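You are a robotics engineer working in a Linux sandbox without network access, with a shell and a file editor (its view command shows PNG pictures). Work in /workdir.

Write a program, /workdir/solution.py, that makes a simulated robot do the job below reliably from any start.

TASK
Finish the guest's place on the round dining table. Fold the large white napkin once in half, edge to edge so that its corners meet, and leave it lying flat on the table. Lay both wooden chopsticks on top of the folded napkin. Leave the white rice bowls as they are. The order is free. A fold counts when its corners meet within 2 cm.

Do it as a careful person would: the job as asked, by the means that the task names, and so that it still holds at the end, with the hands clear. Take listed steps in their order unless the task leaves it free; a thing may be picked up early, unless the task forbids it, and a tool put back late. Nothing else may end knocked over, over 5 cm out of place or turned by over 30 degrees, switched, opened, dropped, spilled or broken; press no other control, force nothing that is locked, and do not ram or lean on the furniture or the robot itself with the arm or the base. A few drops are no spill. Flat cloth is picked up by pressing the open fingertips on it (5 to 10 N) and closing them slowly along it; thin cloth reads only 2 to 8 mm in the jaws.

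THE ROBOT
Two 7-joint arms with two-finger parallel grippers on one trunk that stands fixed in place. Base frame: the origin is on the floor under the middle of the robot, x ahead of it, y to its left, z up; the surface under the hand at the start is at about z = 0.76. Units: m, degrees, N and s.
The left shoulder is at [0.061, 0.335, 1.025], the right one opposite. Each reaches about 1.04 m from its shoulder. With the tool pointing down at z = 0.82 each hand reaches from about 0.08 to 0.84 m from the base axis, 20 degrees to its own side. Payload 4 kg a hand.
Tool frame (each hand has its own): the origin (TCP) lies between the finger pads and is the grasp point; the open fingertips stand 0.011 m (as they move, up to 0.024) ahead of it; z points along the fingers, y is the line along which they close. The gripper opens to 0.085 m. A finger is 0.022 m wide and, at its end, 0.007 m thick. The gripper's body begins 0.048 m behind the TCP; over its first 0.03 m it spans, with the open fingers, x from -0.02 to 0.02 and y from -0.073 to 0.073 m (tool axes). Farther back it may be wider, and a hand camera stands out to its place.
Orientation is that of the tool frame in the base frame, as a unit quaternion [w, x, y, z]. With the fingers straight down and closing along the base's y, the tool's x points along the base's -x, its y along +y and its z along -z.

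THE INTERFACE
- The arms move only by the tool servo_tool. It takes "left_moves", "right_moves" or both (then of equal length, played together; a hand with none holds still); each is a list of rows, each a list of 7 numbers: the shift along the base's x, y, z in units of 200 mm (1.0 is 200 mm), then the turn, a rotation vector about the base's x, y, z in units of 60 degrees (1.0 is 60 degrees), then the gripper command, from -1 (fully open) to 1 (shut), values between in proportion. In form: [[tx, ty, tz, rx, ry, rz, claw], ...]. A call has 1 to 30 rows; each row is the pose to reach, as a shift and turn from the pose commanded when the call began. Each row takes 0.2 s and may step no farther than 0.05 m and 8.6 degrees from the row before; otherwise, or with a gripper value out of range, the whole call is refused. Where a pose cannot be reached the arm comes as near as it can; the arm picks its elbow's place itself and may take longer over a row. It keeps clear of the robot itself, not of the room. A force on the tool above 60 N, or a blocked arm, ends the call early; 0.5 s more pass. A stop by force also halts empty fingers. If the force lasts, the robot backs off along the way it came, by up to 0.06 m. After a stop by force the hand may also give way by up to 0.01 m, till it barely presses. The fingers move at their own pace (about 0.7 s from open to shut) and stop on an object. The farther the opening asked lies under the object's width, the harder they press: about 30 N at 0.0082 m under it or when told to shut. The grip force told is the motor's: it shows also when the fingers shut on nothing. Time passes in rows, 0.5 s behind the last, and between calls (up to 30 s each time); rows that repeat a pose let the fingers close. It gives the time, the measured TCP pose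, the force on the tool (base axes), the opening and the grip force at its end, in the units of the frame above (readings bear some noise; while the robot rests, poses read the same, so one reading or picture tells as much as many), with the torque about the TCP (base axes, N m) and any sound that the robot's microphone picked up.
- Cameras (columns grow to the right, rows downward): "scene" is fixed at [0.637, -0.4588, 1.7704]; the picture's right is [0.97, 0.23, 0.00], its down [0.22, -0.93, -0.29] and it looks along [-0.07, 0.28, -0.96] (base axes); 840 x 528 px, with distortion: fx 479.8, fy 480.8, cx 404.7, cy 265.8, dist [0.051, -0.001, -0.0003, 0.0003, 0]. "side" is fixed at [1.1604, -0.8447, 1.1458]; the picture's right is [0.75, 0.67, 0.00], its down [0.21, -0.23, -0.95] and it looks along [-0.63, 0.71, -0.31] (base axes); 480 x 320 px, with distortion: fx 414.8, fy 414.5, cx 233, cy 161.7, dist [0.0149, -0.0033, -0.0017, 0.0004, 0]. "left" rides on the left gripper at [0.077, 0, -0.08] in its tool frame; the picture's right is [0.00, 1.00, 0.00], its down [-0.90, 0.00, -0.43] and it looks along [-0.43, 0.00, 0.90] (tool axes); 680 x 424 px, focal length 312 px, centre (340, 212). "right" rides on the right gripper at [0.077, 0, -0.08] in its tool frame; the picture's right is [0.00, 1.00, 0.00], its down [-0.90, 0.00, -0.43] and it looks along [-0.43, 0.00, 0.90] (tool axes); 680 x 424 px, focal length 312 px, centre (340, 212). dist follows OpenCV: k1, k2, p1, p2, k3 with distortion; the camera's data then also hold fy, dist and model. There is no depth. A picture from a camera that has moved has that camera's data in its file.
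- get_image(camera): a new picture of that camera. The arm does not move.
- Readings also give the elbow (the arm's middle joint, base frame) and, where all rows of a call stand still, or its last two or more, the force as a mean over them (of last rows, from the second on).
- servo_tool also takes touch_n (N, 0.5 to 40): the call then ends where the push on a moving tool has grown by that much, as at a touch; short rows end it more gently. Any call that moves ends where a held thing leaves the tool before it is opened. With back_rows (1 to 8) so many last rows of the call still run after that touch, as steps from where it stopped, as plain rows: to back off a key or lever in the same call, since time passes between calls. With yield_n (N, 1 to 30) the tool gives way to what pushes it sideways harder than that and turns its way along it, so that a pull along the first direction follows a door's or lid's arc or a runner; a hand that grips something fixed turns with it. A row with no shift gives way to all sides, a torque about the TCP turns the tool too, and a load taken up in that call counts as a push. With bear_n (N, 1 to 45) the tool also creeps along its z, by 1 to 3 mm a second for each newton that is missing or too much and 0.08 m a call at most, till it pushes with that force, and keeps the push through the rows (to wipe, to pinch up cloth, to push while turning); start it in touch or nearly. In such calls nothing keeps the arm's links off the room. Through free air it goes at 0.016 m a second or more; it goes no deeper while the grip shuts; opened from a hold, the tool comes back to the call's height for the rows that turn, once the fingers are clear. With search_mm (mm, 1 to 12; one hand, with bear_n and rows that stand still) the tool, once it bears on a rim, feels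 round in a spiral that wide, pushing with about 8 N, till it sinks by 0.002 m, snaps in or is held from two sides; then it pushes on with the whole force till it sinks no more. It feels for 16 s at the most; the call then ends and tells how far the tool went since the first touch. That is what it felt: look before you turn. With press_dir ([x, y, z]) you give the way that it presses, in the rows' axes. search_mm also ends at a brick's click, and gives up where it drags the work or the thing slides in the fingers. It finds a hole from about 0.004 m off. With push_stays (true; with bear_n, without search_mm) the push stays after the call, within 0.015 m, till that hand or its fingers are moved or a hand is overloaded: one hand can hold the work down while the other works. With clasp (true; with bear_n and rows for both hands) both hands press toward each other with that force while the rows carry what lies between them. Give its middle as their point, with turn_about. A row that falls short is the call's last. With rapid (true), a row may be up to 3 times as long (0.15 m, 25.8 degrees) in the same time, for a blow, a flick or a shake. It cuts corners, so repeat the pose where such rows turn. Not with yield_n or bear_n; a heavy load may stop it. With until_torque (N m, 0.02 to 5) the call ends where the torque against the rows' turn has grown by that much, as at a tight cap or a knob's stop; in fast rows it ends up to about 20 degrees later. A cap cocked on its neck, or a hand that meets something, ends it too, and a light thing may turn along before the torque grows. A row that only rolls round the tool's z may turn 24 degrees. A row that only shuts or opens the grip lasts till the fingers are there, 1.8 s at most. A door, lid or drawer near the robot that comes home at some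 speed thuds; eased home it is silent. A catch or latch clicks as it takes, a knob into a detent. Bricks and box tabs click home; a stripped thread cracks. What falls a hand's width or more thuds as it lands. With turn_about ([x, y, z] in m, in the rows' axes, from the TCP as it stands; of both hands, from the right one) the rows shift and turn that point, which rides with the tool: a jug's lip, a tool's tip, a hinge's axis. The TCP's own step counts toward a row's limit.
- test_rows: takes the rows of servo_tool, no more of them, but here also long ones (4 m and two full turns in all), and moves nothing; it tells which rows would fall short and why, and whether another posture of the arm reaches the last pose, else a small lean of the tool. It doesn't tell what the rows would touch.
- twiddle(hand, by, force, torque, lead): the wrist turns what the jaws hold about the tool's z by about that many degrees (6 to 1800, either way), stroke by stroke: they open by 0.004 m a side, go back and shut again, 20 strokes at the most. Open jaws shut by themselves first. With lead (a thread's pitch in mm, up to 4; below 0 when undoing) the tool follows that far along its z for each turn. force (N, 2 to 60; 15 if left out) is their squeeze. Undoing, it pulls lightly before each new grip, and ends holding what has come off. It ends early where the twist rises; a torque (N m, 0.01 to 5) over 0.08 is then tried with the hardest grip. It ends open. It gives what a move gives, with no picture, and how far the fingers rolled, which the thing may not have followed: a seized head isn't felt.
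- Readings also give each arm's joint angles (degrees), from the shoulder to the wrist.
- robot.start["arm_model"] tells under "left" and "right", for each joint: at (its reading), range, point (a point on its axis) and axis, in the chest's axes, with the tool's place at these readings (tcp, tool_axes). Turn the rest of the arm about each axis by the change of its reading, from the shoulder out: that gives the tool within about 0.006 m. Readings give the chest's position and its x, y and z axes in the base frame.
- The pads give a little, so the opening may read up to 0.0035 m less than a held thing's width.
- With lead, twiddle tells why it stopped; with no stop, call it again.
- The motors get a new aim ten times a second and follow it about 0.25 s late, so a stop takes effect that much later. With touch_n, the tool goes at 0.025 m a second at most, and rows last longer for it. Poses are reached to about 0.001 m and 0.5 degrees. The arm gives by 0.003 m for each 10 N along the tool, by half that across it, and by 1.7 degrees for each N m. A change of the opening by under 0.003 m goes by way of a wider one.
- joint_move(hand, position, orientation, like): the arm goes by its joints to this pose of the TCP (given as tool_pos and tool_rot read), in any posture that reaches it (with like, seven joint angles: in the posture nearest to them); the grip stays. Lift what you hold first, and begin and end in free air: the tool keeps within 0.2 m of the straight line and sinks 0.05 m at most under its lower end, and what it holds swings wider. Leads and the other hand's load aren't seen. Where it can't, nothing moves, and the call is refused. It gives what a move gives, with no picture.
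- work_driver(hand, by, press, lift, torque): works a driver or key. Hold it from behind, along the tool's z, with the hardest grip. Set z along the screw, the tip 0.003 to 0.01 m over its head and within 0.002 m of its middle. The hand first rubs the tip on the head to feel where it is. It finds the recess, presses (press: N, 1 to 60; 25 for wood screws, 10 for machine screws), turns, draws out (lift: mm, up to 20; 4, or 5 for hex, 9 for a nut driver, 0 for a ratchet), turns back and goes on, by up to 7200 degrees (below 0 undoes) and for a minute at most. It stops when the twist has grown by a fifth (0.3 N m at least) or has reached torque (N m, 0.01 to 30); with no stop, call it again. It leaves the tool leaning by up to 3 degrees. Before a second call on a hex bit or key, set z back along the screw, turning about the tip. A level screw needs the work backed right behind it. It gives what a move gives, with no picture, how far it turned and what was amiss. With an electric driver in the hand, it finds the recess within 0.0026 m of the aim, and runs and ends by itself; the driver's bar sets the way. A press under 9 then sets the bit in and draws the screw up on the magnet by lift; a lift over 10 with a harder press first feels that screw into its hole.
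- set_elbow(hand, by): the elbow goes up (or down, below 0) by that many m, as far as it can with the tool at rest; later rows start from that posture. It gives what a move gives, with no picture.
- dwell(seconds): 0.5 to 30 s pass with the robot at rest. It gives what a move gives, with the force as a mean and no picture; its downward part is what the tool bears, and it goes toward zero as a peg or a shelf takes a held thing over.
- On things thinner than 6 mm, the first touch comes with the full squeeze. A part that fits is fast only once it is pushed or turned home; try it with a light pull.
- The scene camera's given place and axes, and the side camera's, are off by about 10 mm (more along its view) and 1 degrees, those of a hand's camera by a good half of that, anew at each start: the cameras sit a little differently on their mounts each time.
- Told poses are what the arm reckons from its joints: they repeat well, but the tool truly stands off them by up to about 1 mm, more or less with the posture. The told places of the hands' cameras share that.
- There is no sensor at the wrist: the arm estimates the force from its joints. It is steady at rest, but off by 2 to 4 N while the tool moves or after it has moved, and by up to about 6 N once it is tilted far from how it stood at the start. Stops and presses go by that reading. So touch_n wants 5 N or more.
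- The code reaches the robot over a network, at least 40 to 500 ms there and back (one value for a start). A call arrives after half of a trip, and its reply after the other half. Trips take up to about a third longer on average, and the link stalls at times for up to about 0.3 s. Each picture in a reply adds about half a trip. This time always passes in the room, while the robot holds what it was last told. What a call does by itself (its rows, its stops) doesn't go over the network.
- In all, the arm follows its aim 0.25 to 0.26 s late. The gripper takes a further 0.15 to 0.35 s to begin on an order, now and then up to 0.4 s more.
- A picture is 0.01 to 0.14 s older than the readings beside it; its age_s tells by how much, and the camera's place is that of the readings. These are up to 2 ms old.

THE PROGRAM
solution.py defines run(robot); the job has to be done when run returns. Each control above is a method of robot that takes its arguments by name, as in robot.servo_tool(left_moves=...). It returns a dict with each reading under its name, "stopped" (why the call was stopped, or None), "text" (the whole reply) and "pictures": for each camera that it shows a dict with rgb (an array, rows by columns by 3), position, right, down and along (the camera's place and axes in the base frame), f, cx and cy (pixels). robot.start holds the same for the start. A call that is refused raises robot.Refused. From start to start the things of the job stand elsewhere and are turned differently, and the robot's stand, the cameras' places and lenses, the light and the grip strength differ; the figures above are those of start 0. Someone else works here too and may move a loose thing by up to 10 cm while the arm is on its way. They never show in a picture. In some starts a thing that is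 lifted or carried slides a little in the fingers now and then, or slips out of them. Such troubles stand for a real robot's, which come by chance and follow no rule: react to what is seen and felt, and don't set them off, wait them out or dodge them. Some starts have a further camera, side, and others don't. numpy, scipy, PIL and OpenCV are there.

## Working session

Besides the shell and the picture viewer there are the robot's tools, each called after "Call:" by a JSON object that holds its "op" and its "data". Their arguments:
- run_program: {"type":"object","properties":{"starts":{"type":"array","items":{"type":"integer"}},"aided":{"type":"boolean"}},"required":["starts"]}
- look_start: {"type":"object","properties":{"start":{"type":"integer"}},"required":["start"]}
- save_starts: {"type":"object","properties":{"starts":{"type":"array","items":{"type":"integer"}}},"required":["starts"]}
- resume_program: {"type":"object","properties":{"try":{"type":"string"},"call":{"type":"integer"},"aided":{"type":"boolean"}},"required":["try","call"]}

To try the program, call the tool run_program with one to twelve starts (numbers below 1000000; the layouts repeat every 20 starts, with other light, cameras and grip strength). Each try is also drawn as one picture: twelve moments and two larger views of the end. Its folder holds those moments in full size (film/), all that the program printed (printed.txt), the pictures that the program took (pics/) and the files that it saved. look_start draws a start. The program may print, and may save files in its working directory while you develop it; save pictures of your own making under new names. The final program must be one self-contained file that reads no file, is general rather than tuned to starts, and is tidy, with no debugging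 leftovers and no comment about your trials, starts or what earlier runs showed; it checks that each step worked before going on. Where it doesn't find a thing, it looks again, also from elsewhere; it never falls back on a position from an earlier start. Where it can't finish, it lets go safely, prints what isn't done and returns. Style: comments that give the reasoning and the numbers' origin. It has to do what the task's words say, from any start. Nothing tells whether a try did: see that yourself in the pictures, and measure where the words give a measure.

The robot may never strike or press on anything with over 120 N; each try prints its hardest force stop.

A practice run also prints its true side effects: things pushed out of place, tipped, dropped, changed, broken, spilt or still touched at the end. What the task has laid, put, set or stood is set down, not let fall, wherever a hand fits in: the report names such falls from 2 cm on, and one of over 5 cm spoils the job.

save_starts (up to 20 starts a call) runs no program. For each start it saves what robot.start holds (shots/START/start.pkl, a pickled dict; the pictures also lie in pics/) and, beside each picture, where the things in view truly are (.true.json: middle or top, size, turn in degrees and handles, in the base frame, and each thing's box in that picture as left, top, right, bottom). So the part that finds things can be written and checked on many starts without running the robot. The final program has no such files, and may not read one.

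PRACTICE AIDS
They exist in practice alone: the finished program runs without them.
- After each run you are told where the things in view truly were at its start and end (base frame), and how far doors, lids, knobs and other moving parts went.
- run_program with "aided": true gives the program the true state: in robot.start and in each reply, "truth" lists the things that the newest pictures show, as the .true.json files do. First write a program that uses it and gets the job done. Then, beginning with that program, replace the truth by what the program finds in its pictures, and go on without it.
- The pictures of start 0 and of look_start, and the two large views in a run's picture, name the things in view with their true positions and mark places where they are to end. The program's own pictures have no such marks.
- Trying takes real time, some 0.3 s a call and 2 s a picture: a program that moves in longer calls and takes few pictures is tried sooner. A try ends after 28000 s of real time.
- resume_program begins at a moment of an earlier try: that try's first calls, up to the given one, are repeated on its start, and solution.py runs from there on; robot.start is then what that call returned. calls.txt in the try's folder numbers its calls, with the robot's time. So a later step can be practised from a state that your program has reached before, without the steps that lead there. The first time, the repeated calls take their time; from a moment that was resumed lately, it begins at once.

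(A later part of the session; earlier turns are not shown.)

Call:
{"op": "run_program", "data": {"starts": [0,1,2,3,5,6,7,8], "aided": true}}

```text
start 0: the program ran to its end; ended at 66 s after 51 calls; force stops 0; side effects: none; picture: runs/006_start0/film.png
truly, at the start (base frame, m): napkin middle [0.695, -0.024, 0.76], its own corners [[0.858, 0.09, 0.761], [0.581, 0.131, 0.763], [0.536, -0.138, 0.761], [0.815, -0.18, 0.761]], 96% lying open; dining table top [0.72, -0.1, 0.76], turned 180.0 degrees; chopstick middle [0.538, -0.482, 0.763], turned 104.0 degrees; chopstick middle [0.704, -0.211, 0.763], turned 8.0 degrees; rice bowl middle [0.64, -0.56, 0.789], turned 180.0 degrees
truly, at the end (base frame, m): napkin middle [0.712, -0.024, 0.762], its own corners [[0.803, 0.101, 0.761], [0.799, 0.098, 0.765], [0.756, -0.169, 0.771], [0.757, -0.167, 0.761]], 50% lying open; dining table top [0.72, -0.1, 0.76], turned 180.0 degrees; chopstick middle [0.538, -0.482, 0.763], turned 104.0 degrees; chopstick middle [0.704, -0.211, 0.763], turned 8.0 degrees; rice bowl middle [0.64, -0.56, 0.789], turned 180.0 degrees
8  0.761]
lift t 37.0 | left [0.5863, 0.1165, 0.8958] F [1.2, 0.8, -1.4] w 0.0015 g 29.6 | right [0.5457, -0.1262, 0.8943] F [-1.0, 0.7, -0.9] w 0.0015 g 30.0 []
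lift t 38.7 | left [0.6483, 0.1067, 0.8992] F [-3.3, 1.8, -0.3] w 0.0015 g 29.6 | right [0.6075, -0.1352, 0.9005] F [-1.0, 0.7, 0.6] w 0.0015 g 30.3 []
apex top 0.883 open 0.56 L [-0.152 -0.005  0.112] R [-0.153 -0.007  0.115] far [0.794 0.101 0.761] [ 0.757 -0.166  0.761]
tilt -18
mid t 40.6 | left [0.666, 0.1057, 0.8962] F [-1.0, 1.7, -0.4] w 0.0015 g 29.7 | right [0.6339, -0.133, 0.8949] F [-2.2, 1.4, -1.4] w 0.0015 g 30.1 []
mid t 42.2 | left [0.7089, 0.0999, 0.8688] F [-2.0, 2.5, 1.3] w 0.0015 g 29.5 | right [0.6746, -0.1395, 0.8687] F [-0.3, 3.1, -1.4] w 0.0015 g 29.4 []
mid t 43.7 | left [0.741, 0.0948, 0.8233] F [-0.5, 3.0, 0.3] w 0.0015 g 30.2 | right [0.7087, -0.144, 0.8251] F [-0.5, 1.5, -0.8] w 0.0015 g 29.7 []
final approach top 0.808 open 0.47 L [-0.05  -0.002  0.035] R [-0.044 -0.001  0.04 ] far [0.794 0.101 0.761] [ 0.757 -0.166  0.761]
down t 46.1 | left [0.761, 0.0917, 0.7919] F [-1.1, 1.7, 1.5] w 0.0015 g 30.4 | right [0.7275, -0.1481, 0.7911] F [0.5, 1.8, 0.2] w 0.0015 g 29.4 []
down top 0.776 open 0.46 L [-0.033 -0.002  0.003] R [-0.025 -0.002  0.007] far [0.797 0.099 0.761] [ 0.757 -0.166  0.761]
open t 48.4 | left [0.7607, 0.0915, 0.792] F [0.4, -0.2, 0.3] w 0.0355 g 0.1 | right [0.7272, -0.1479, 0.7914] F [0.6, 1.6, -1.1] w 0.0348 g 0.1 []
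low t 50.5 | left [0.7578, 0.0924, 0.7932] F [-0.6, 1.1, 0.6] w 0.0355 g 0.0 | right [0.7251, -0.1466, 0.7926] F [0.4, 1.4, -1.0] w 0.0348 g 0.1 []
open top 0.777 open 0.46 L [-0.043 -0.     0.006] R [-0.028 -0.003  0.008] far [0.797 0.099 0.761] [ 0.757 -0.167  0.761]
plow t 54.1 | left [0.8019, 0.0856, 0.7929] F [-1.8, 1.6, -1.2] w 0.0355 g 0.1 | right [0.7687, -0.1543, 0.7924] F [-0.9, 4.5, -1.0] w 0.0348 g 0.0 []
plowed top 0.78 open 0.49 L [-0.012  0.     0.002] R [ 0.001 -0.001  0.008] far [0.798 0.099 0.761] [ 0.757 -0.167  0.761]
raised top 0.774 open 0.49 L [-0.003  0.002  0.008] R [-0.001 -0.001  0.01 ] far [0.797 0.099 0.761] [ 0.757 -0.167  0.761]
iron t 60.7 | left [0.8003, 0.086, 0.7913] F [-1.9, 1.3, 4.6] w 0.0355 g 0.4 | right [0.7683, -0.153, 0.7902] F [-2.9, 0.7, 3.9] w 0.0348 g 0.2 []
up top 0.772 open 0.5 L [-0.004 -0.004  0.004] R [-0.001 -0.002  0.01 ] far [0.803 0.101 0.761] [ 0.757 -0.167  0.761]
end top 0.772 open 0.5 L [-0.004 -0.004  0.004] R [-0.001 -0.002  0.01 ] far [0.803 0.101 0.761] [ 0.757 -0.167  0.761]

start 1: the program ran to its end; ended at 96 s after 51 calls; force stops 0; side effects: none; picture: runs/006_start1/film.png
truly, at the start (base frame, m): napkin middle [0.645, 0.026, 0.76], its own corners [[0.808, 0.14, 0.761], [0.531, 0.181, 0.763], [0.486, -0.088, 0.761], [0.765, -0.13, 0.761]], 96% lying open; dining table top [0.67, -0.05, 0.76], turned 180.0 degrees; chopstick middle [0.654, -0.211, 0.763], turned -2.0 degrees; chopstick middle [0.603, -0.285, 0.763], turned 171.0 degrees; rice bowl middle [0.59, -0.401, 0.789], turned 180.0 degrees
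truly, at the end (base frame, m): napkin middle [0.657, 0.019, 0.762], its own corners [[0.749, 0.144, 0.761], [0.724, 0.151, 0.771], [0.681, -0.125, 0.769], [0.706, -0.123, 0.761]], 47% lying open; dining table top [0.67, -0.05, 0.76], turned 180.0 degrees; chopstick middle [0.654, -0.211, 0.763], turned -2.0 degrees; chopstick middle [0.603, -0.285, 0.763], turned 171.0 degrees; rice bowl middle [0.59, -0.401, 0.789], turned 180.0 degrees
 t 57.5 | left [0.5407, 0.1652, 0.8957] F [-0.7, -0.5, -1.2] w 0.0015 g 27.7 | right [0.4999, -0.0772, 0.8955] F [0.6, -1.7, 0.2] w 0.0015 g 27.6 []
lift t 59.5 | left [0.6008, 0.1571, 0.8993] F [-1.2, -0.5, -0.5] w 0.0015 g 27.9 | right [0.5602, -0.0857, 0.8994] F [1.2, 0.5, 0.0] w 0.0015 g 27.7 []
apex top 0.883 open 0.56 L [-0.152  0.006  0.108] R [-0.153  0.002  0.11 ] far [0.747 0.144 0.761] [ 0.703 -0.124  0.761]
tilt -8
mid t 62.8 | left [0.6193, 0.1499, 0.8963] F [0.4, -1.1, 0.8] w 0.0015 g 27.4 | right [0.5789, -0.0905, 0.8955] F [2.6, -1.1, -0.6] w 0.0015 g 28.0 []
mid t 64.5 | left [0.6603, 0.1421, 0.8697] F [-0.8, 0.1, 2.1] w 0.0015 g 27.9 | right [0.6214, -0.0983, 0.8706] F [1.2, 0.0, -0.3] w 0.0015 g 28.0 []
mid t 67.0 | left [0.6945, 0.1374, 0.8244] F [-1.1, -0.6, -0.6] w 0.0015 g 27.7 | right [0.6547, -0.1023, 0.824] F [3.1, -1.5, 0.1] w 0.0015 g 27.7 []
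final approach top 0.808 open 0.47 L [-0.052  0.     0.033] R [-0.053 -0.001  0.033] far [0.747 0.144 0.761] [ 0.703 -0.124  0.761]
down t 70.2 | left [0.7151, 0.1349, 0.7925] F [-0.6, -1.2, 1.1] w 0.0015 g 27.7 | right [0.6751, -0.1054, 0.7925] F [2.8, 1.1, -1.0] w 0.0015 g 27.7 []
down top 0.776 open 0.47 L [-0.033  0.001  0.001] R [-0.033 -0.002  0.002] far [0.747 0.143 0.761] [ 0.703 -0.123  0.761]
open t 73.1 | left [0.7147, 0.1347, 0.7924] F [-0.6, -1.0, -0.4] w 0.0347 g 0.0 | right [0.6752, -0.1053, 0.7926] F [2.5, 1.0, -3.3] w 0.0347 g 0.1 []
low t 75.5 | left [0.7126, 0.1352, 0.7894] F [-0.9, 0.6, -0.4] w 0.0347 g 0.1 | right [0.6731, -0.1061, 0.7885] F [1.0, -2.1, -1.8] w 0.0347 g 0.0 []
open top 0.778 open 0.47 L [-0.04   0.003  0.005] R [-0.038 -0.004  0.004] far [0.747 0.144 0.761] [ 0.703 -0.124  0.761]
plow t 80.1 | left [0.7583, 0.1276, 0.7894] F [-0.9, -2.3, -1.2] w 0.0347 g 0.1 | right [0.7195, -0.1117, 0.7904] F [0.9, -3.0, 1.8] w 0.0347 g 0.1 []
plowed top 0.775 open 0.47 L [-0.022  0.003  0.008] R [-0.014 -0.005  0.012] far [0.749 0.143 0.761] [ 0.708 -0.122  0.76 ]
raised top 0.776 open 0.47 L [-0.025  0.003  0.009] R [-0.023 -0.006  0.009] far [0.749 0.143 0.761] [ 0.707 -0.123  0.761]
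iron t 88.3 | left [0.7584, 0.128, 0.7871] F [0.6, -1.9, 5.6] w 0.0347 g 1.1 | right [0.7185, -0.1121, 0.7875] F [0.7, -0.6, 5.9] w 0.0347 g 0.1 []
up top 0.775 open 0.47 L [-0.026  0.003  0.01 ] R [-0.024 -0.006  0.008] far [0.749 0.144 0.761] [ 0.706 -0.123  0.761]
end top 0.775 open 0.47 L [-0.026  0.003  0.01 ] R [-0.024 -0.006  0.008] far [0.749 0.144 0.761] [ 0.706 -0.123  0.761]

start 2: the program ran to its end; ended at 79 s after 51 calls; force stops 0; side effects: none; picture: runs/006_start2/film.png
truly, at the start (base frame, m): napkin middle [0.645, 0.026, 0.76], its own corners [[0.808, 0.14, 0.761], [0.531, 0.181, 0.763], [0.486, -0.088, 0.761], [0.765, -0.13, 0.761]], 96% lying open; dining table top [0.67, -0.05, 0.76], turned 180.0 degrees; chopstick middle [0.574, -0.255, 0.763], turned 176.0 degrees; chopstick middle [0.557, -0.208, 0.763], turned -171.0 degrees; rice bowl middle [0.743, -0.43, 0.789], turned 180.0 degrees
truly, at the end (base frame, m): napkin middle [0.668, 0.02, 0.762], its own corners [[0.768, 0.137, 0.761], [0.747, 0.135, 0.768], [0.701, -0.13, 0.766], [0.703, -0.126, 0.761]], 50% lying open; dining table top [0.67, -0.05, 0.76], turned 180.0 degrees; chopstick middle [0.574, -0.255, 0.763], turned 176.0 degrees; chopstick middle [0.557, -0.208, 0.763], turned -171.0 degrees; rice bowl middle [0.743, -0.43, 0.789], turned 180.0 degrees
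0.129  0.761]
lift t 49.5 | left [0.5359, 0.1659, 0.8955] F [0.2, 0.8, -1.1] w 0.0007 g 27.7 | right [0.4956, -0.0759, 0.8963] F [0.2, 0.0, 0.1] w 0.0018 g 27.5 []
lift t 51.2 | left [0.5973, 0.1578, 0.8995] F [-1.4, 0.8, -0.5] w 0.0007 g 27.9 | right [0.556, -0.085, 0.8994] F [-0.4, 0.4, 0.2] w 0.0018 g 28.5 []
apex top 0.882 open 0.58 L [-0.16   0.005  0.111] R [-0.154  0.002  0.114] far [0.752 0.141 0.761] [ 0.705 -0.125  0.761]
tilt -8
mid t 53.3 | left [0.6295, 0.1448, 0.896] F [0.0, -0.8, 0.4] w 0.0007 g 27.9 | right [0.5858, -0.0924, 0.8955] F [1.6, 0.9, -0.1] w 0.0018 g 27.8 []
mid t 55.0 | left [0.6718, 0.1396, 0.8692] F [-0.9, 1.4, 0.6] w 0.0007 g 28.2 | right [0.6299, -0.0998, 0.8695] F [1.5, -0.7, 0.3] w 0.0018 g 28.1 []
mid t 56.5 | left [0.7065, 0.1332, 0.8247] F [-1.2, 0.3, 0.7] w 0.0003 g 27.9 | right [0.6632, -0.1041, 0.8247] F [0.3, -0.4, -0.2] w 0.0018 g 27.9 []
final approach top 0.808 open 0.47 L [-0.044 -0.003  0.036] R [-0.041 -0.001  0.04 ] far [0.752 0.141 0.761] [ 0.705 -0.125  0.761]
down t 59.0 | left [0.7248, 0.1311, 0.7931] F [-1.2, 0.2, 1.1] w 0.0003 g 28.1 | right [0.6824, -0.108, 0.7933] F [-0.3, 0.2, -0.3] w 0.0018 g 27.0 []
down top 0.776 open 0.47 L [-0.025 -0.002  0.004] R [-0.021 -0.001  0.008] far [0.752 0.14  0.761] [ 0.705 -0.125  0.761]
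open t 61.3 | left [0.725, 0.1308, 0.7936] F [-0.9, -0.1, 1.0] w 0.0357 g 0.0 | right [0.6828, -0.1074, 0.7929] F [0.5, -0.3, 0.7] w 0.0347 g 0.0 []
low t 63.4 | left [0.724, 0.1319, 0.7893] F [-0.6, 1.0, 0.0] w 0.0357 g 0.0 | right [0.6807, -0.1076, 0.789] F [0.9, -0.4, -0.1] w 0.0347 g 0.1 []
open top 0.777 open 0.47 L [-0.032 -0.001  0.004] R [-0.022 -0.003  0.012] far [0.752 0.141 0.761] [ 0.705 -0.125  0.761]
plow t 67.0 | left [0.7635, 0.1243, 0.7901] F [-1.1, -0.2, -0.4] w 0.0357 g 0.0 | right [0.7209, -0.113, 0.7892] F [-0.1, -0.1, -0.4] w 0.0347 g 0.0 []
plowed top 0.773 open 0.5 L [-0.018 -0.003  0.005] R [-0.    -0.004  0.005] far [0.769 0.137 0.761] [ 0.705 -0.125  0.761]
raised top 0.775 open 0.5 L [-0.02  -0.003  0.012] R [-0.004 -0.004  0.008] far [0.768 0.137 0.761] [ 0.704 -0.126  0.761]
iron t 73.8 | left [0.7633, 0.125, 0.7871] F [-1.5, 1.1, 5.0] w 0.036 g 1.0 | right [0.7204, -0.1127, 0.787] F [-0.7, 1.2, 5.2] w 0.0347 g 0.2 []
up top 0.775 open 0.5 L [-0.02  -0.005  0.007] R [-0.001 -0.004  0.005] far [0.768 0.137 0.761] [ 0.703 -0.126  0.761]
end top 0.775 open 0.5 L [-0.02  -0.005  0.007] R [-0.001 -0.004  0.005] far [0.768 0.137 0.761] [ 0.703 -0.126  0.761]

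start 3: the program ran to its end; ended at 84 s after 51 calls; force stops 0; side effects: none; picture: runs/006_start3/film.png
truly, at the start (base frame, m): napkin middle [0.645, -0.024, 0.76], its own corners [[0.808, 0.09, 0.761], [0.531, 0.131, 0.763], [0.486, -0.138, 0.761], [0.765, -0.18, 0.761]], 96% lying open; dining table top [0.67, -0.1, 0.76], turned 180.0 degrees; chopstick middle [0.509, -0.355, 0.763], turned 174.0 degrees; chopstick middle [0.587, -0.303, 0.763], turned -178.0 degrees; rice bowl middle [0.59, -0.641, 0.789], turned 180.0 degrees
truly, at the end (base frame, m): napkin middle [0.668, -0.031, 0.762], its own corners [[0.766, 0.092, 0.761], [0.745, 0.094, 0.771], [0.704, -0.176, 0.771], [0.713, -0.174, 0.761]], 47% lying open; dining table top [0.67, -0.1, 0.76], turned 180.0 degrees; chopstick middle [0.509, -0.355, 0.763], turned 174.0 degrees; chopstick middle [0.587, -0.303, 0.763], turned -178.0 degrees
 t 49.9 | left [0.5405, 0.1156, 0.8967] F [-1.0, 1.5, -0.3] w 0.0016 g 35.6 | right [0.4988, -0.1268, 0.8959] F [-0.5, -0.2, -1.2] w 0.0068 g 12.8 []
lift t 51.7 | left [0.6012, 0.1067, 0.8993] F [-2.7, 2.4, 0.3] w 0.0016 g 36.1 | right [0.5601, -0.1346, 0.8993] F [-1.0, 0.1, -0.8] w 0.0068 g 12.8 []
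apex top 0.883 open 0.56 L [-0.158 -0.005  0.111] R [-0.15   0.002  0.114] far [0.747 0.095 0.761] [ 0.703 -0.173  0.761]
tilt -10
mid t 53.9 | left [0.6151, 0.1002, 0.8955] F [-2.2, 0.5, 0.6] w 0.0016 g 35.4 | right [0.5754, -0.1394, 0.8956] F [-0.9, 0.2, 0.1] w 0.0068 g 12.9 []
mid t 55.7 | left [0.6581, 0.0943, 0.8699] F [0.2, -0.1, -0.5] w 0.0016 g 35.4 | right [0.6177, -0.1467, 0.869] F [-1.6, -0.1, 0.0] w 0.0068 g 13.0 []
mid t 57.3 | left [0.6924, 0.0893, 0.8244] F [-1.8, 0.5, 0.5] w 0.0016 g 36.1 | right [0.6526, -0.1505, 0.8251] F [-1.1, -0.7, -0.3] w 0.0068 g 12.7 []
final approach top 0.809 open 0.48 L [-0.061 -0.009  0.036] R [-0.051 -0.001  0.04 ] far [0.747 0.095 0.761] [ 0.703 -0.173  0.761]
down t 60.1 | left [0.7114, 0.0858, 0.7924] F [-1.6, 1.5, 1.4] w 0.0016 g 35.6 | right [0.6716, -0.155, 0.7924] F [-0.2, 0.0, -0.2] w 0.0068 g 12.4 []
down top 0.777 open 0.48 L [-0.042 -0.01   0.005] R [-0.032 -0.002  0.007] far [0.747 0.095 0.761] [ 0.703 -0.173  0.761]
open t 62.7 | left [0.7113, 0.0858, 0.7928] F [-1.6, 1.3, 1.0] w 0.0356 g 0.0 | right [0.6713, -0.1548, 0.7927] F [-0.5, -0.5, -0.2] w 0.0348 g 0.1 []
low t 64.9 | left [0.709, 0.086, 0.7891] F [-1.7, 1.1, -0.2] w 0.0356 g 0.0 | right [0.6687, -0.1538, 0.7891] F [-0.8, -1.1, -0.8] w 0.0348 g 0.2 []
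open top 0.778 open 0.48 L [-0.048 -0.002  0.002] R [-0.039 -0.006  0.011] far [0.747 0.095 0.761] [ 0.703 -0.173  0.761]
plow t 69.4 | left [0.7582, 0.0798, 0.7896] F [-1.6, 0.6, 3.4] w 0.0356 g 0.0 | right [0.7188, -0.161, 0.7891] F [-0.4, -0.2, 0.6] w 0.0348 g 0.1 []
plowed top 0.784 open 0.47 L [-0.018 -0.003  0.008] R [ 0.    -0.003  0.011] far [0.766 0.09  0.761] [ 0.71  -0.173  0.761]
raised top 0.776 open 0.47 L [-0.023  0.001  0.013] R [-0.009 -0.004  0.015] far [0.765 0.091 0.761] [ 0.71  -0.174  0.761]
iron t 76.7 | left [0.7583, 0.0785, 0.7882] F [-3.1, 0.7, 4.6] w 0.0356 g 0.7 | right [0.7184, -0.1607, 0.7883] F [-2.8, 0.1, 5.6] w 0.0348 g 0.1 []
up top 0.773 open 0.47 L [-0.021 -0.001  0.01 ] R [-0.009 -0.003  0.01 ] far [0.766 0.092 0.761] [ 0.713 -0.174  0.761]
end top 0.773 open 0.47 L [-0.021 -0.001  0.01 ] R [-0.009 -0.003  0.01 ] far [0.766 0.092 0.761] [ 0.713 -0.174  0.761]

start 5: the program ran to its end; ended at 75 s after 51 calls; force stops 0; side effects: none; picture: runs/006_start5/film.png
truly, at the start (base frame, m): napkin middle [0.645, -0.024, 0.76], its own corners [[0.808, 0.09, 0.761], [0.531, 0.131, 0.763], [0.486, -0.138, 0.761], [0.765, -0.18, 0.761]], 96% lying open; dining table top [0.67, -0.1, 0.76], turned -180.0 degrees; chopstick middle [0.534, -0.44, 0.763], turned 175.0 degrees; chopstick middle [0.679, -0.285, 0.763], turned 10.0 degrees; rice bowl middle [0.59, -0.539, 0.789], turned -180.0 degrees
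truly, at the end (base frame, m): napkin middle [0.661, -0.032, 0.762], its own corners [[0.749, 0.093, 0.761], [0.753, 0.094, 0.769], [0.706, -0.179, 0.769], [0.708, -0.175, 0.761]], 50% lying open; dining table top [0.67, -0.1, 0.76], turned -180.0 degrees; chopstick middle [0.534, -0.44, 0.763], turned 175.0 degrees; chopstick middle [0.679, -0.285, 0.763], turned 10.0 degrees; rice bowl middle [0.59, -0.539, 0.789], turned -180.0 degrees
-0.179  0.761]
lift t 42.1 | left [0.5332, 0.1166, 0.896] F [-0.7, 0.9, 0.1] w 0.0016 g 34.3 | right [0.4919, -0.1255, 0.8955] F [-0.9, -1.3, -1.5] w 0.0016 g 33.2 []
lift t 43.9 | left [0.595, 0.1075, 0.8986] F [-0.3, 0.9, 0.8] w 0.0016 g 34.0 | right [0.555, -0.1347, 0.8995] F [1.2, -0.8, -0.6] w 0.0016 g 33.5 []
apex top 0.883 open 0.57 L [-0.155  0.007  0.114] R [-0.152  0.001  0.114] far [0.749 0.092 0.761] [ 0.702 -0.174  0.761]
tilt -10
mid t 46.2 | left [0.6264, 0.0964, 0.8955] F [-0.7, -0.4, -0.9] w 0.0016 g 34.1 | right [0.5826, -0.1411, 0.895] F [0.1, -0.5, -1.9] w 0.0016 g 33.8 []
mid t 48.0 | left [0.6683, 0.0904, 0.8695] F [-0.3, 0.1, -0.9] w 0.0016 g 33.4 | right [0.6254, -0.149, 0.8695] F [-0.1, -0.4, -0.6] w 0.0016 g 33.3 []
mid t 49.9 | left [0.7027, 0.0846, 0.8246] F [-1.3, -0.1, 0.6] w 0.0016 g 34.1 | right [0.6594, -0.1534, 0.8247] F [0.4, -0.6, -0.8] w 0.0016 g 33.5 []
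final approach top 0.809 open 0.48 L [-0.04 -0.    0.04] R [-0.041 -0.001  0.04 ] far [0.749 0.092 0.761] [ 0.702 -0.174  0.761]
down t 52.5 | left [0.7218, 0.0816, 0.7927] F [-0.5, 0.1, 0.4] w 0.0016 g 33.8 | right [0.6793, -0.1566, 0.7927] F [0.5, -0.9, -0.3] w 0.0016 g 34.3 []
down top 0.783 open 0.47 L [-0.021 -0.001  0.008] R [-0.021 -0.001  0.008] far [0.749 0.093 0.761] [ 0.702 -0.174  0.761]
open t 54.9 | left [0.7214, 0.0818, 0.7927] F [-0.5, 0.4, 0.3] w 0.0348 g 0.0 | right [0.6792, -0.1563, 0.7932] F [0.5, -0.6, -0.6] w 0.0348 g 0.0 []
low t 57.1 | left [0.719, 0.0814, 0.7883] F [-0.6, 0.1, 0.9] w 0.0348 g 0.0 | right [0.6766, -0.1553, 0.7898] F [0.9, -0.5, 0.0] w 0.0348 g 0.1 []
open top 0.772 open 0.49 L [-0.012  0.001  0.01 ] R [-0.011 -0.004  0.008] far [0.749 0.093 0.761] [ 0.702 -0.174  0.761]
plow t 61.1 | left [0.7649, 0.0766, 0.7893] F [-1.5, -0.1, 0.4] w 0.0348 g 0.1 | right [0.7223, -0.1633, 0.7891] F [-0.1, 0.4, -0.4] w 0.0348 g 0.0 []
plowed top 0.771 open 0.51 L [0.007 0.002 0.007] R [ 0.003 -0.003  0.007] far [0.749 0.092 0.761] [ 0.707 -0.175  0.76 ]
raised top 0.771 open 0.5 L [0.004 0.003 0.009] R [-0.002 -0.003  0.008] far [0.749 0.092 0.761] [ 0.707 -0.175  0.761]
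iron t 68.2 | left [0.7586, 0.0764, 0.7876] F [-1.9, 0.2, 4.2] w 0.0348 g 0.3 | right [0.7172, -0.1625, 0.788] F [-0.9, -1.5, 5.4] w 0.0348 g 0.6 []
up top 0.771 open 0.5 L [0.004 0.002 0.008] R [-0.001 -0.004  0.008] far [0.749 0.093 0.761] [ 0.708 -0.175  0.761]
end top 0.771 open 0.5 L [0.004 0.002 0.008] R [-0.001 -0.004  0.008] far [0.749 0.093 0.761] [ 0.708 -0.175  0.761]

start 6: the program ran to its end; ended at 77 s after 51 calls; force stops 0; side effects: none; picture: runs/006_start6/film.png
truly, at the start (base frame, m): napkin middle [0.695, 0.026, 0.76], its own corners [[0.858, 0.14, 0.761], [0.581, 0.181, 0.763], [0.536, -0.088, 0.761], [0.815, -0.13, 0.761]], 96% lying open; dining table top [0.72, -0.05, 0.76], turned 180.0 degrees; chopstick middle [0.573, -0.229, 0.763], turned 9.0 degrees; chopstick middle [0.725, -0.306, 0.763], turned -166.0 degrees; rice bowl middle [0.64, -0.576, 0.789], turned 180.0 degrees
truly, at the end (base frame, m): napkin middle [0.723, 0.021, 0.762], its own corners [[0.815, 0.144, 0.761], [0.799, 0.147, 0.776], [0.747, -0.122, 0.771], [0.768, -0.121, 0.761]], 46% lying open; dining table top [0.72, -0.05, 0.76], turned 180.0 degrees; chopstick middle [0.573, -0.229, 0.763], turned 9.0 degrees; chopstick middle [0.725, -0.306, 0.763], turned -166.0 degrees; rice bowl middle [0.64, -0.576, 0.789], turned 180.0 degrees
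29  0.761]
lift t 46.9 | left [0.5865, 0.1663, 0.8954] F [-0.4, 0.3, -0.2] w 0.0017 g 38.9 | right [0.5462, -0.0762, 0.8949] F [0.3, 0.1, -0.7] w 0.0017 g 38.3 []
lift t 48.7 | left [0.6477, 0.1558, 0.8999] F [1.1, -0.4, -0.3] w 0.0017 g 38.7 | right [0.6067, -0.0853, 0.8996] F [0.0, 0.2, -0.2] w 0.0017 g 38.7 []
apex top 0.882 open 0.56 L [-0.153 -0.001  0.11 ] R [-0.149 -0.     0.114] far [0.795 0.147 0.761] [ 0.752 -0.12   0.761]
tilt -14
mid t 50.3 | left [0.6684, 0.1523, 0.8947] F [0.2, -1.2, -1.0] w 0.0017 g 38.9 | right [0.6293, -0.0868, 0.8948] F [0.7, -0.1, -0.3] w 0.0017 g 38.4 []
mid t 52.6 | left [0.7099, 0.1455, 0.8713] F [0.5, -1.3, 1.5] w 0.0017 g 39.3 | right [0.6714, -0.0937, 0.8699] F [0.9, 0.4, 0.2] w 0.0017 g 39.1 []
mid t 54.8 | left [0.7443, 0.141, 0.8227] F [0.2, -1.3, -1.0] w 0.0017 g 39.2 | right [0.7051, -0.0987, 0.8248] F [0.7, 1.1, -0.4] w 0.0017 g 39.0 []
final approach top 0.808 open 0.46 L [-0.047 -0.002  0.031] R [-0.044  0.001  0.039] far [0.795 0.147 0.761] [ 0.752 -0.12   0.761]
down t 57.0 | left [0.7628, 0.138, 0.7918] F [1.0, -0.9, 0.6] w 0.0017 g 39.0 | right [0.7246, -0.102, 0.7915] F [0.4, 0.8, 0.6] w 0.0017 g 38.6 []
down top 0.775 open 0.46 L [-0.03  -0.002  0.001] R [-0.023  0.002  0.006] far [0.795 0.147 0.761] [ 0.752 -0.12   0.761]
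open t 59.0 | left [0.7626, 0.1377, 0.792] F [0.8, -0.8, 0.1] w 0.0357 g 0.1 | right [0.7245, -0.1014, 0.7919] F [2.1, 1.1, 0.7] w 0.0347 g 0.2 []
low t 61.2 | left [0.76, 0.1379, 0.7906] F [1.7, -1.0, -0.6] w 0.0357 g 0.0 | right [0.7222, -0.102, 0.7909] F [-0.2, 0.4, -0.1] w 0.0347 g 0.1 []
open top 0.778 open 0.47 L [-0.037  0.002  0.005] R [-0.029 -0.003  0.011] far [0.795 0.147 0.761] [ 0.752 -0.12   0.761]
plow t 65.0 | left [0.8088, 0.1304, 0.79] F [0.5, 0.1, 0.0] w 0.0357 g 0.1 | right [0.7702, -0.1088, 0.7901] F [-0.9, 0.6, 0.1] w 0.0347 g 0.1 []
plowed top 0.778 open 0.46 L [-0.014 -0.004  0.016] R [-0.005 -0.001  0.015] far [0.816 0.14  0.761] [ 0.767 -0.122  0.761]
raised top 0.779 open 0.46 L [-0.015  0.001  0.014] R [-0.018 -0.004  0.016] far [0.815 0.142 0.761] [ 0.766 -0.122  0.761]
iron t 71.2 | left [0.8048, 0.1311, 0.7892] F [-1.1, -1.4, 4.5] w 0.0357 g 0.6 | right [0.7652, -0.1074, 0.7902] F [-2.1, 0.8, 4.6] w 0.0347 g 0.8 []
up top 0.776 open 0.46 L [-0.016  0.001  0.015] R [-0.021 -0.004  0.01 ] far [0.815 0.144 0.761] [ 0.768 -0.121  0.761]
end top 0.776 open 0.46 L [-0.016  0.001  0.015] R [-0.021 -0.004  0.01 ] far [0.815 0.144 0.761] [ 0.768 -0.121  0.761]

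start 7: the program ran to its end; ended at 65 s after 51 calls; force stops 0; side effects: none; picture: runs/006_start7/film.png
truly, at the start (base frame, m): napkin middle [0.645, 0.026, 0.76], its own corners [[0.808, 0.14, 0.761], [0.531, 0.181, 0.763], [0.486, -0.088, 0.761], [0.765, -0.13, 0.761]], 96% lying open; dining table top [0.67, -0.05, 0.76], turned -180.0 degrees; chopstick middle [0.727, -0.266, 0.763], turned 72.0 degrees; chopstick middle [0.629, -0.285, 0.763], turned -76.0 degrees; rice bowl middle [0.59, -0.496, 0.789], turned -180.0 degrees
truly, at the end (base frame, m): napkin middle [0.659, 0.027, 0.762], its own corners [[0.747, 0.152, 0.761], [0.749, 0.155, 0.765], [0.71, -0.117, 0.766], [0.708, -0.116, 0.761]], 49% lying open; dining table top [0.67, -0.05, 0.76], turned -180.0 degrees; chopstick middle [0.727, -0.266, 0.763], turned 72.0 degrees; chopstick middle [0.629, -0.285, 0.763], turned -76.0 degrees; rice bowl middle [0.59, -0.496, 0.789], turned -180.0 degrees
0.765 -0.127  0.761]
lift t 41.6 | left [0.5366, 0.1666, 0.8966] F [0.7, -1.0, 0.6] w 0.0016 g 36.4 | right [0.4972, -0.0764, 0.8961] F [-0.6, -1.1, -0.2] w 0.0016 g 36.7 []
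lift t 43.2 | left [0.5986, 0.1568, 0.8994] F [-1.1, 0.6, -0.5] w 0.0016 g 37.1 | right [0.5573, -0.0852, 0.9] F [0.2, -0.1, -0.5] w 0.0016 g 36.9 []
apex top 0.882 open 0.57 L [-0.153 -0.004  0.109] R [-0.155 -0.007  0.114] far [0.746 0.153 0.761] [ 0.709 -0.115  0.761]
tilt -6
mid t 44.7 | left [0.6206, 0.1574, 0.8958] F [-0.5, -1.1, -0.7] w 0.0016 g 36.6 | right [0.587, -0.0819, 0.895] F [-0.8, -1.0, 1.1] w 0.0016 g 37.2 []
mid t 46.0 | left [0.6638, 0.1517, 0.8691] F [-0.5, -0.8, 1.3] w 0.0016 g 37.3 | right [0.632, -0.0888, 0.87] F [-0.8, 0.2, -0.5] w 0.0016 g 36.2 []
mid t 47.5 | left [0.6983, 0.1465, 0.825] F [-0.9, 1.4, 0.3] w 0.0016 g 36.6 | right [0.6645, -0.0949, 0.825] F [-0.8, -1.9, 0.5] w 0.0016 g 37.3 []
final approach top 0.807 open 0.47 L [-0.05  -0.001  0.034] R [-0.044 -0.001  0.039] far [0.746 0.153 0.761] [ 0.709 -0.115  0.761]
down t 49.2 | left [0.7167, 0.1421, 0.7931] F [-0.7, 0.8, 1.2] w 0.0016 g 36.9 | right [0.6849, -0.0971, 0.793] F [-1.4, -0.3, 0.6] w 0.0016 g 37.1 []
down top 0.775 open 0.47 L [-0.033  0.     0.002] R [-0.024 -0.001  0.007] far [0.748 0.151 0.761] [ 0.709 -0.115  0.761]
open t 50.8 | left [0.717, 0.1431, 0.7931] F [-0.2, 0.7, 0.7] w 0.0357 g 0.0 | right [0.6846, -0.097, 0.793] F [-1.4, -0.3, 0.6] w 0.0347 g 0.0 []
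low t 52.3 | left [0.7149, 0.1438, 0.7892] F [-0.2, 0.0, 0.5] w 0.0357 g 0.1 | right [0.6819, -0.0967, 0.7896] F [-2.1, -1.8, 0.6] w 0.0347 g 0.0 []
open top 0.779 open 0.47 L [-0.037  0.004  0.01 ] R [-0.026 -0.003  0.012] far [0.748 0.151 0.761] [ 0.709 -0.115  0.761]
plow t 55.6 | left [0.7632, 0.1363, 0.7889] F [1.0, -1.1, 0.0] w 0.0357 g 0.1 | right [0.7301, -0.1045, 0.789] F [-1.2, 0.5, 1.3] w 0.0347 g 0.0 []
plowed top 0.773 open 0.5 L [0.002 0.003 0.   ] R [ 0.005 -0.     0.001] far [0.748 0.151 0.761] [ 0.708 -0.115  0.761]
raised top 0.772 open 0.49 L [0.001 0.003 0.005] R [ 0.001 -0.001  0.007] far [0.748 0.151 0.761] [ 0.708 -0.115  0.761]
iron t 60.7 | left [0.7574, 0.1372, 0.7873] F [-0.9, -1.4, 5.3] w 0.0357 g 0.2 | right [0.7251, -0.103, 0.7874] F [-2.7, -1.0, 5.6] w 0.0347 g 0.5 []
up top 0.772 open 0.49 L [0.002 0.003 0.004] R [ 0.002 -0.001  0.005] far [0.747 0.152 0.761] [ 0.708 -0.116  0.761]
end top 0.772 open 0.49 L [0.002 0.003 0.004] R [ 0.002 -0.001  0.005] far [0.747 0.152 0.761] [ 0.708 -0.116  0.761]

start 8: the program ran to its end; ended at 73 s after 51 calls; force stops 0; side effects: none; picture: runs/006_start8/film.png
truly, at the start (base frame, m): napkin middle [0.645, 0.026, 0.76], its own corners [[0.808, 0.14, 0.761], [0.531, 0.181, 0.763], [0.486, -0.088, 0.761], [0.765, -0.13, 0.761]], 96% lying open; dining table top [0.67, -0.05, 0.76], turned 180.0 degrees; chopstick middle [0.744, -0.425, 0.763], turned 71.0 degrees; chopstick middle [0.573, -0.167, 0.763], turned 11.0 degrees; rice bowl middle [0.59, -0.63, 0.789], turned 180.0 degrees
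truly, at the end (base frame, m): napkin middle [0.673, 0.023, 0.762], its own corners [[0.765, 0.145, 0.761], [0.728, 0.147, 0.779], [0.72, -0.12, 0.775], [0.716, -0.12, 0.761]], 50% lying open; dining table top [0.67, -0.05, 0.76], turned 180.0 degrees; chopstick middle [0.744, -0.425, 0.763], turned 71.0 degrees; chopstick middle [0.573, -0.167, 0.763], turned 11.0 degrees
 0.142 0.761] [ 0.761 -0.129  0.761]
lift t 44.8 | left [0.5426, 0.1652, 0.8962] F [0.9, 0.0, -1.4] w 0.002 g 23.3 | right [0.5026, -0.0774, 0.8972] F [0.7, 2.4, -1.1] w 0.0016 g 23.9 []
lift t 46.5 | left [0.6052, 0.1561, 0.8997] F [-1.1, -0.3, -0.2] w 0.002 g 23.1 | right [0.5634, -0.086, 0.9002] F [1.4, 1.3, -1.3] w 0.0016 g 23.7 []
apex top 0.885 open 0.53 L [-0.144 -0.006  0.103] R [-0.148 -0.007  0.109] far [0.74  0.151 0.761] [ 0.702 -0.118  0.761]
tilt -6
mid t 47.9 | left [0.6051, 0.1572, 0.8957] F [1.2, -0.9, 0.5] w 0.002 g 23.2 | right [0.572, -0.0835, 0.8949] F [-2.0, 1.1, 0.4] w 0.0016 g 24.4 []
mid t 49.5 | left [0.65, 0.1496, 0.8698] F [0.7, 0.3, 0.2] w 0.002 g 23.4 | right [0.6158, -0.0911, 0.8694] F [0.8, 2.6, 0.6] w 0.0016 g 23.7 []
mid t 51.0 | left [0.6841, 0.1459, 0.8248] F [0.3, -0.4, -0.6] w 0.002 g 23.4 | right [0.6499, -0.0961, 0.8251] F [0.9, 1.9, 1.7] w 0.0016 g 23.7 []
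final approach top 0.809 open 0.47 L [-0.06  -0.004  0.027] R [-0.057 -0.005  0.034] far [0.74  0.151 0.761] [ 0.702 -0.118  0.761]
down t 53.2 | left [0.7027, 0.1423, 0.7925] F [0.0, 0.0, 0.6] w 0.002 g 23.2 | right [0.6691, -0.0986, 0.7928] F [-2.2, 1.3, 0.4] w 0.0016 g 23.5 []
down top 0.778 open 0.47 L [-0.046 -0.006  0.003] R [-0.037 -0.005  0.001] far [0.74  0.151 0.761] [ 0.702 -0.118  0.761]
open t 55.2 | left [0.7025, 0.1422, 0.7929] F [0.8, -0.6, 0.1] w 0.0348 g 0.1 | right [0.6691, -0.0985, 0.793] F [-0.3, 1.7, 1.5] w 0.0348 g 0.1 []
low t 57.2 | left [0.7007, 0.1426, 0.7888] F [1.6, -0.3, 1.2] w 0.0348 g 0.0 | right [0.6673, -0.098, 0.7889] F [1.0, 1.4, 2.2] w 0.0348 g 0.1 []
open top 0.778 open 0.47 L [-0.047  0.     0.003] R [-0.042 -0.005  0.007] far [0.74  0.151 0.761] [ 0.702 -0.118  0.761]
plow t 61.4 | left [0.7577, 0.1346, 0.7886] F [0.1, 1.1, -0.1] w 0.0348 g 0.5 | right [0.7241, -0.1071, 0.789] F [0.0, 0.9, 1.2] w 0.0348 g 0.1 []
plowed top 0.779 open 0.49 L [-0.037  0.     0.004] R [0.    0.005 0.015] far [0.766 0.143 0.761] [ 0.717 -0.12   0.761]
raised top 0.782 open 0.5 L [-0.031  0.     0.021] R [0.003 0.001 0.014] far [0.765 0.144 0.761] [ 0.717 -0.12   0.761]
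iron t 67.5 | left [0.7523, 0.1344, 0.7865] F [-0.8, -0.3, 5.7] w 0.0352 g 0.8 | right [0.718, -0.1059, 0.7867] F [-0.1, -0.7, 2.1] w 0.0348 g 0.4 []
up top 0.779 open 0.5 L [-0.037 -0.004  0.018] R [0.004 0.001 0.014] far [0.765 0.145 0.761] [ 0.716 -0.12   0.761]
end top 0.779 open 0.5 L [-0.037 -0.004  0.018] R [0.004 0.001 0.014] far [0.765 0.145 0.761] [ 0.716 -0.12   0.761]
```

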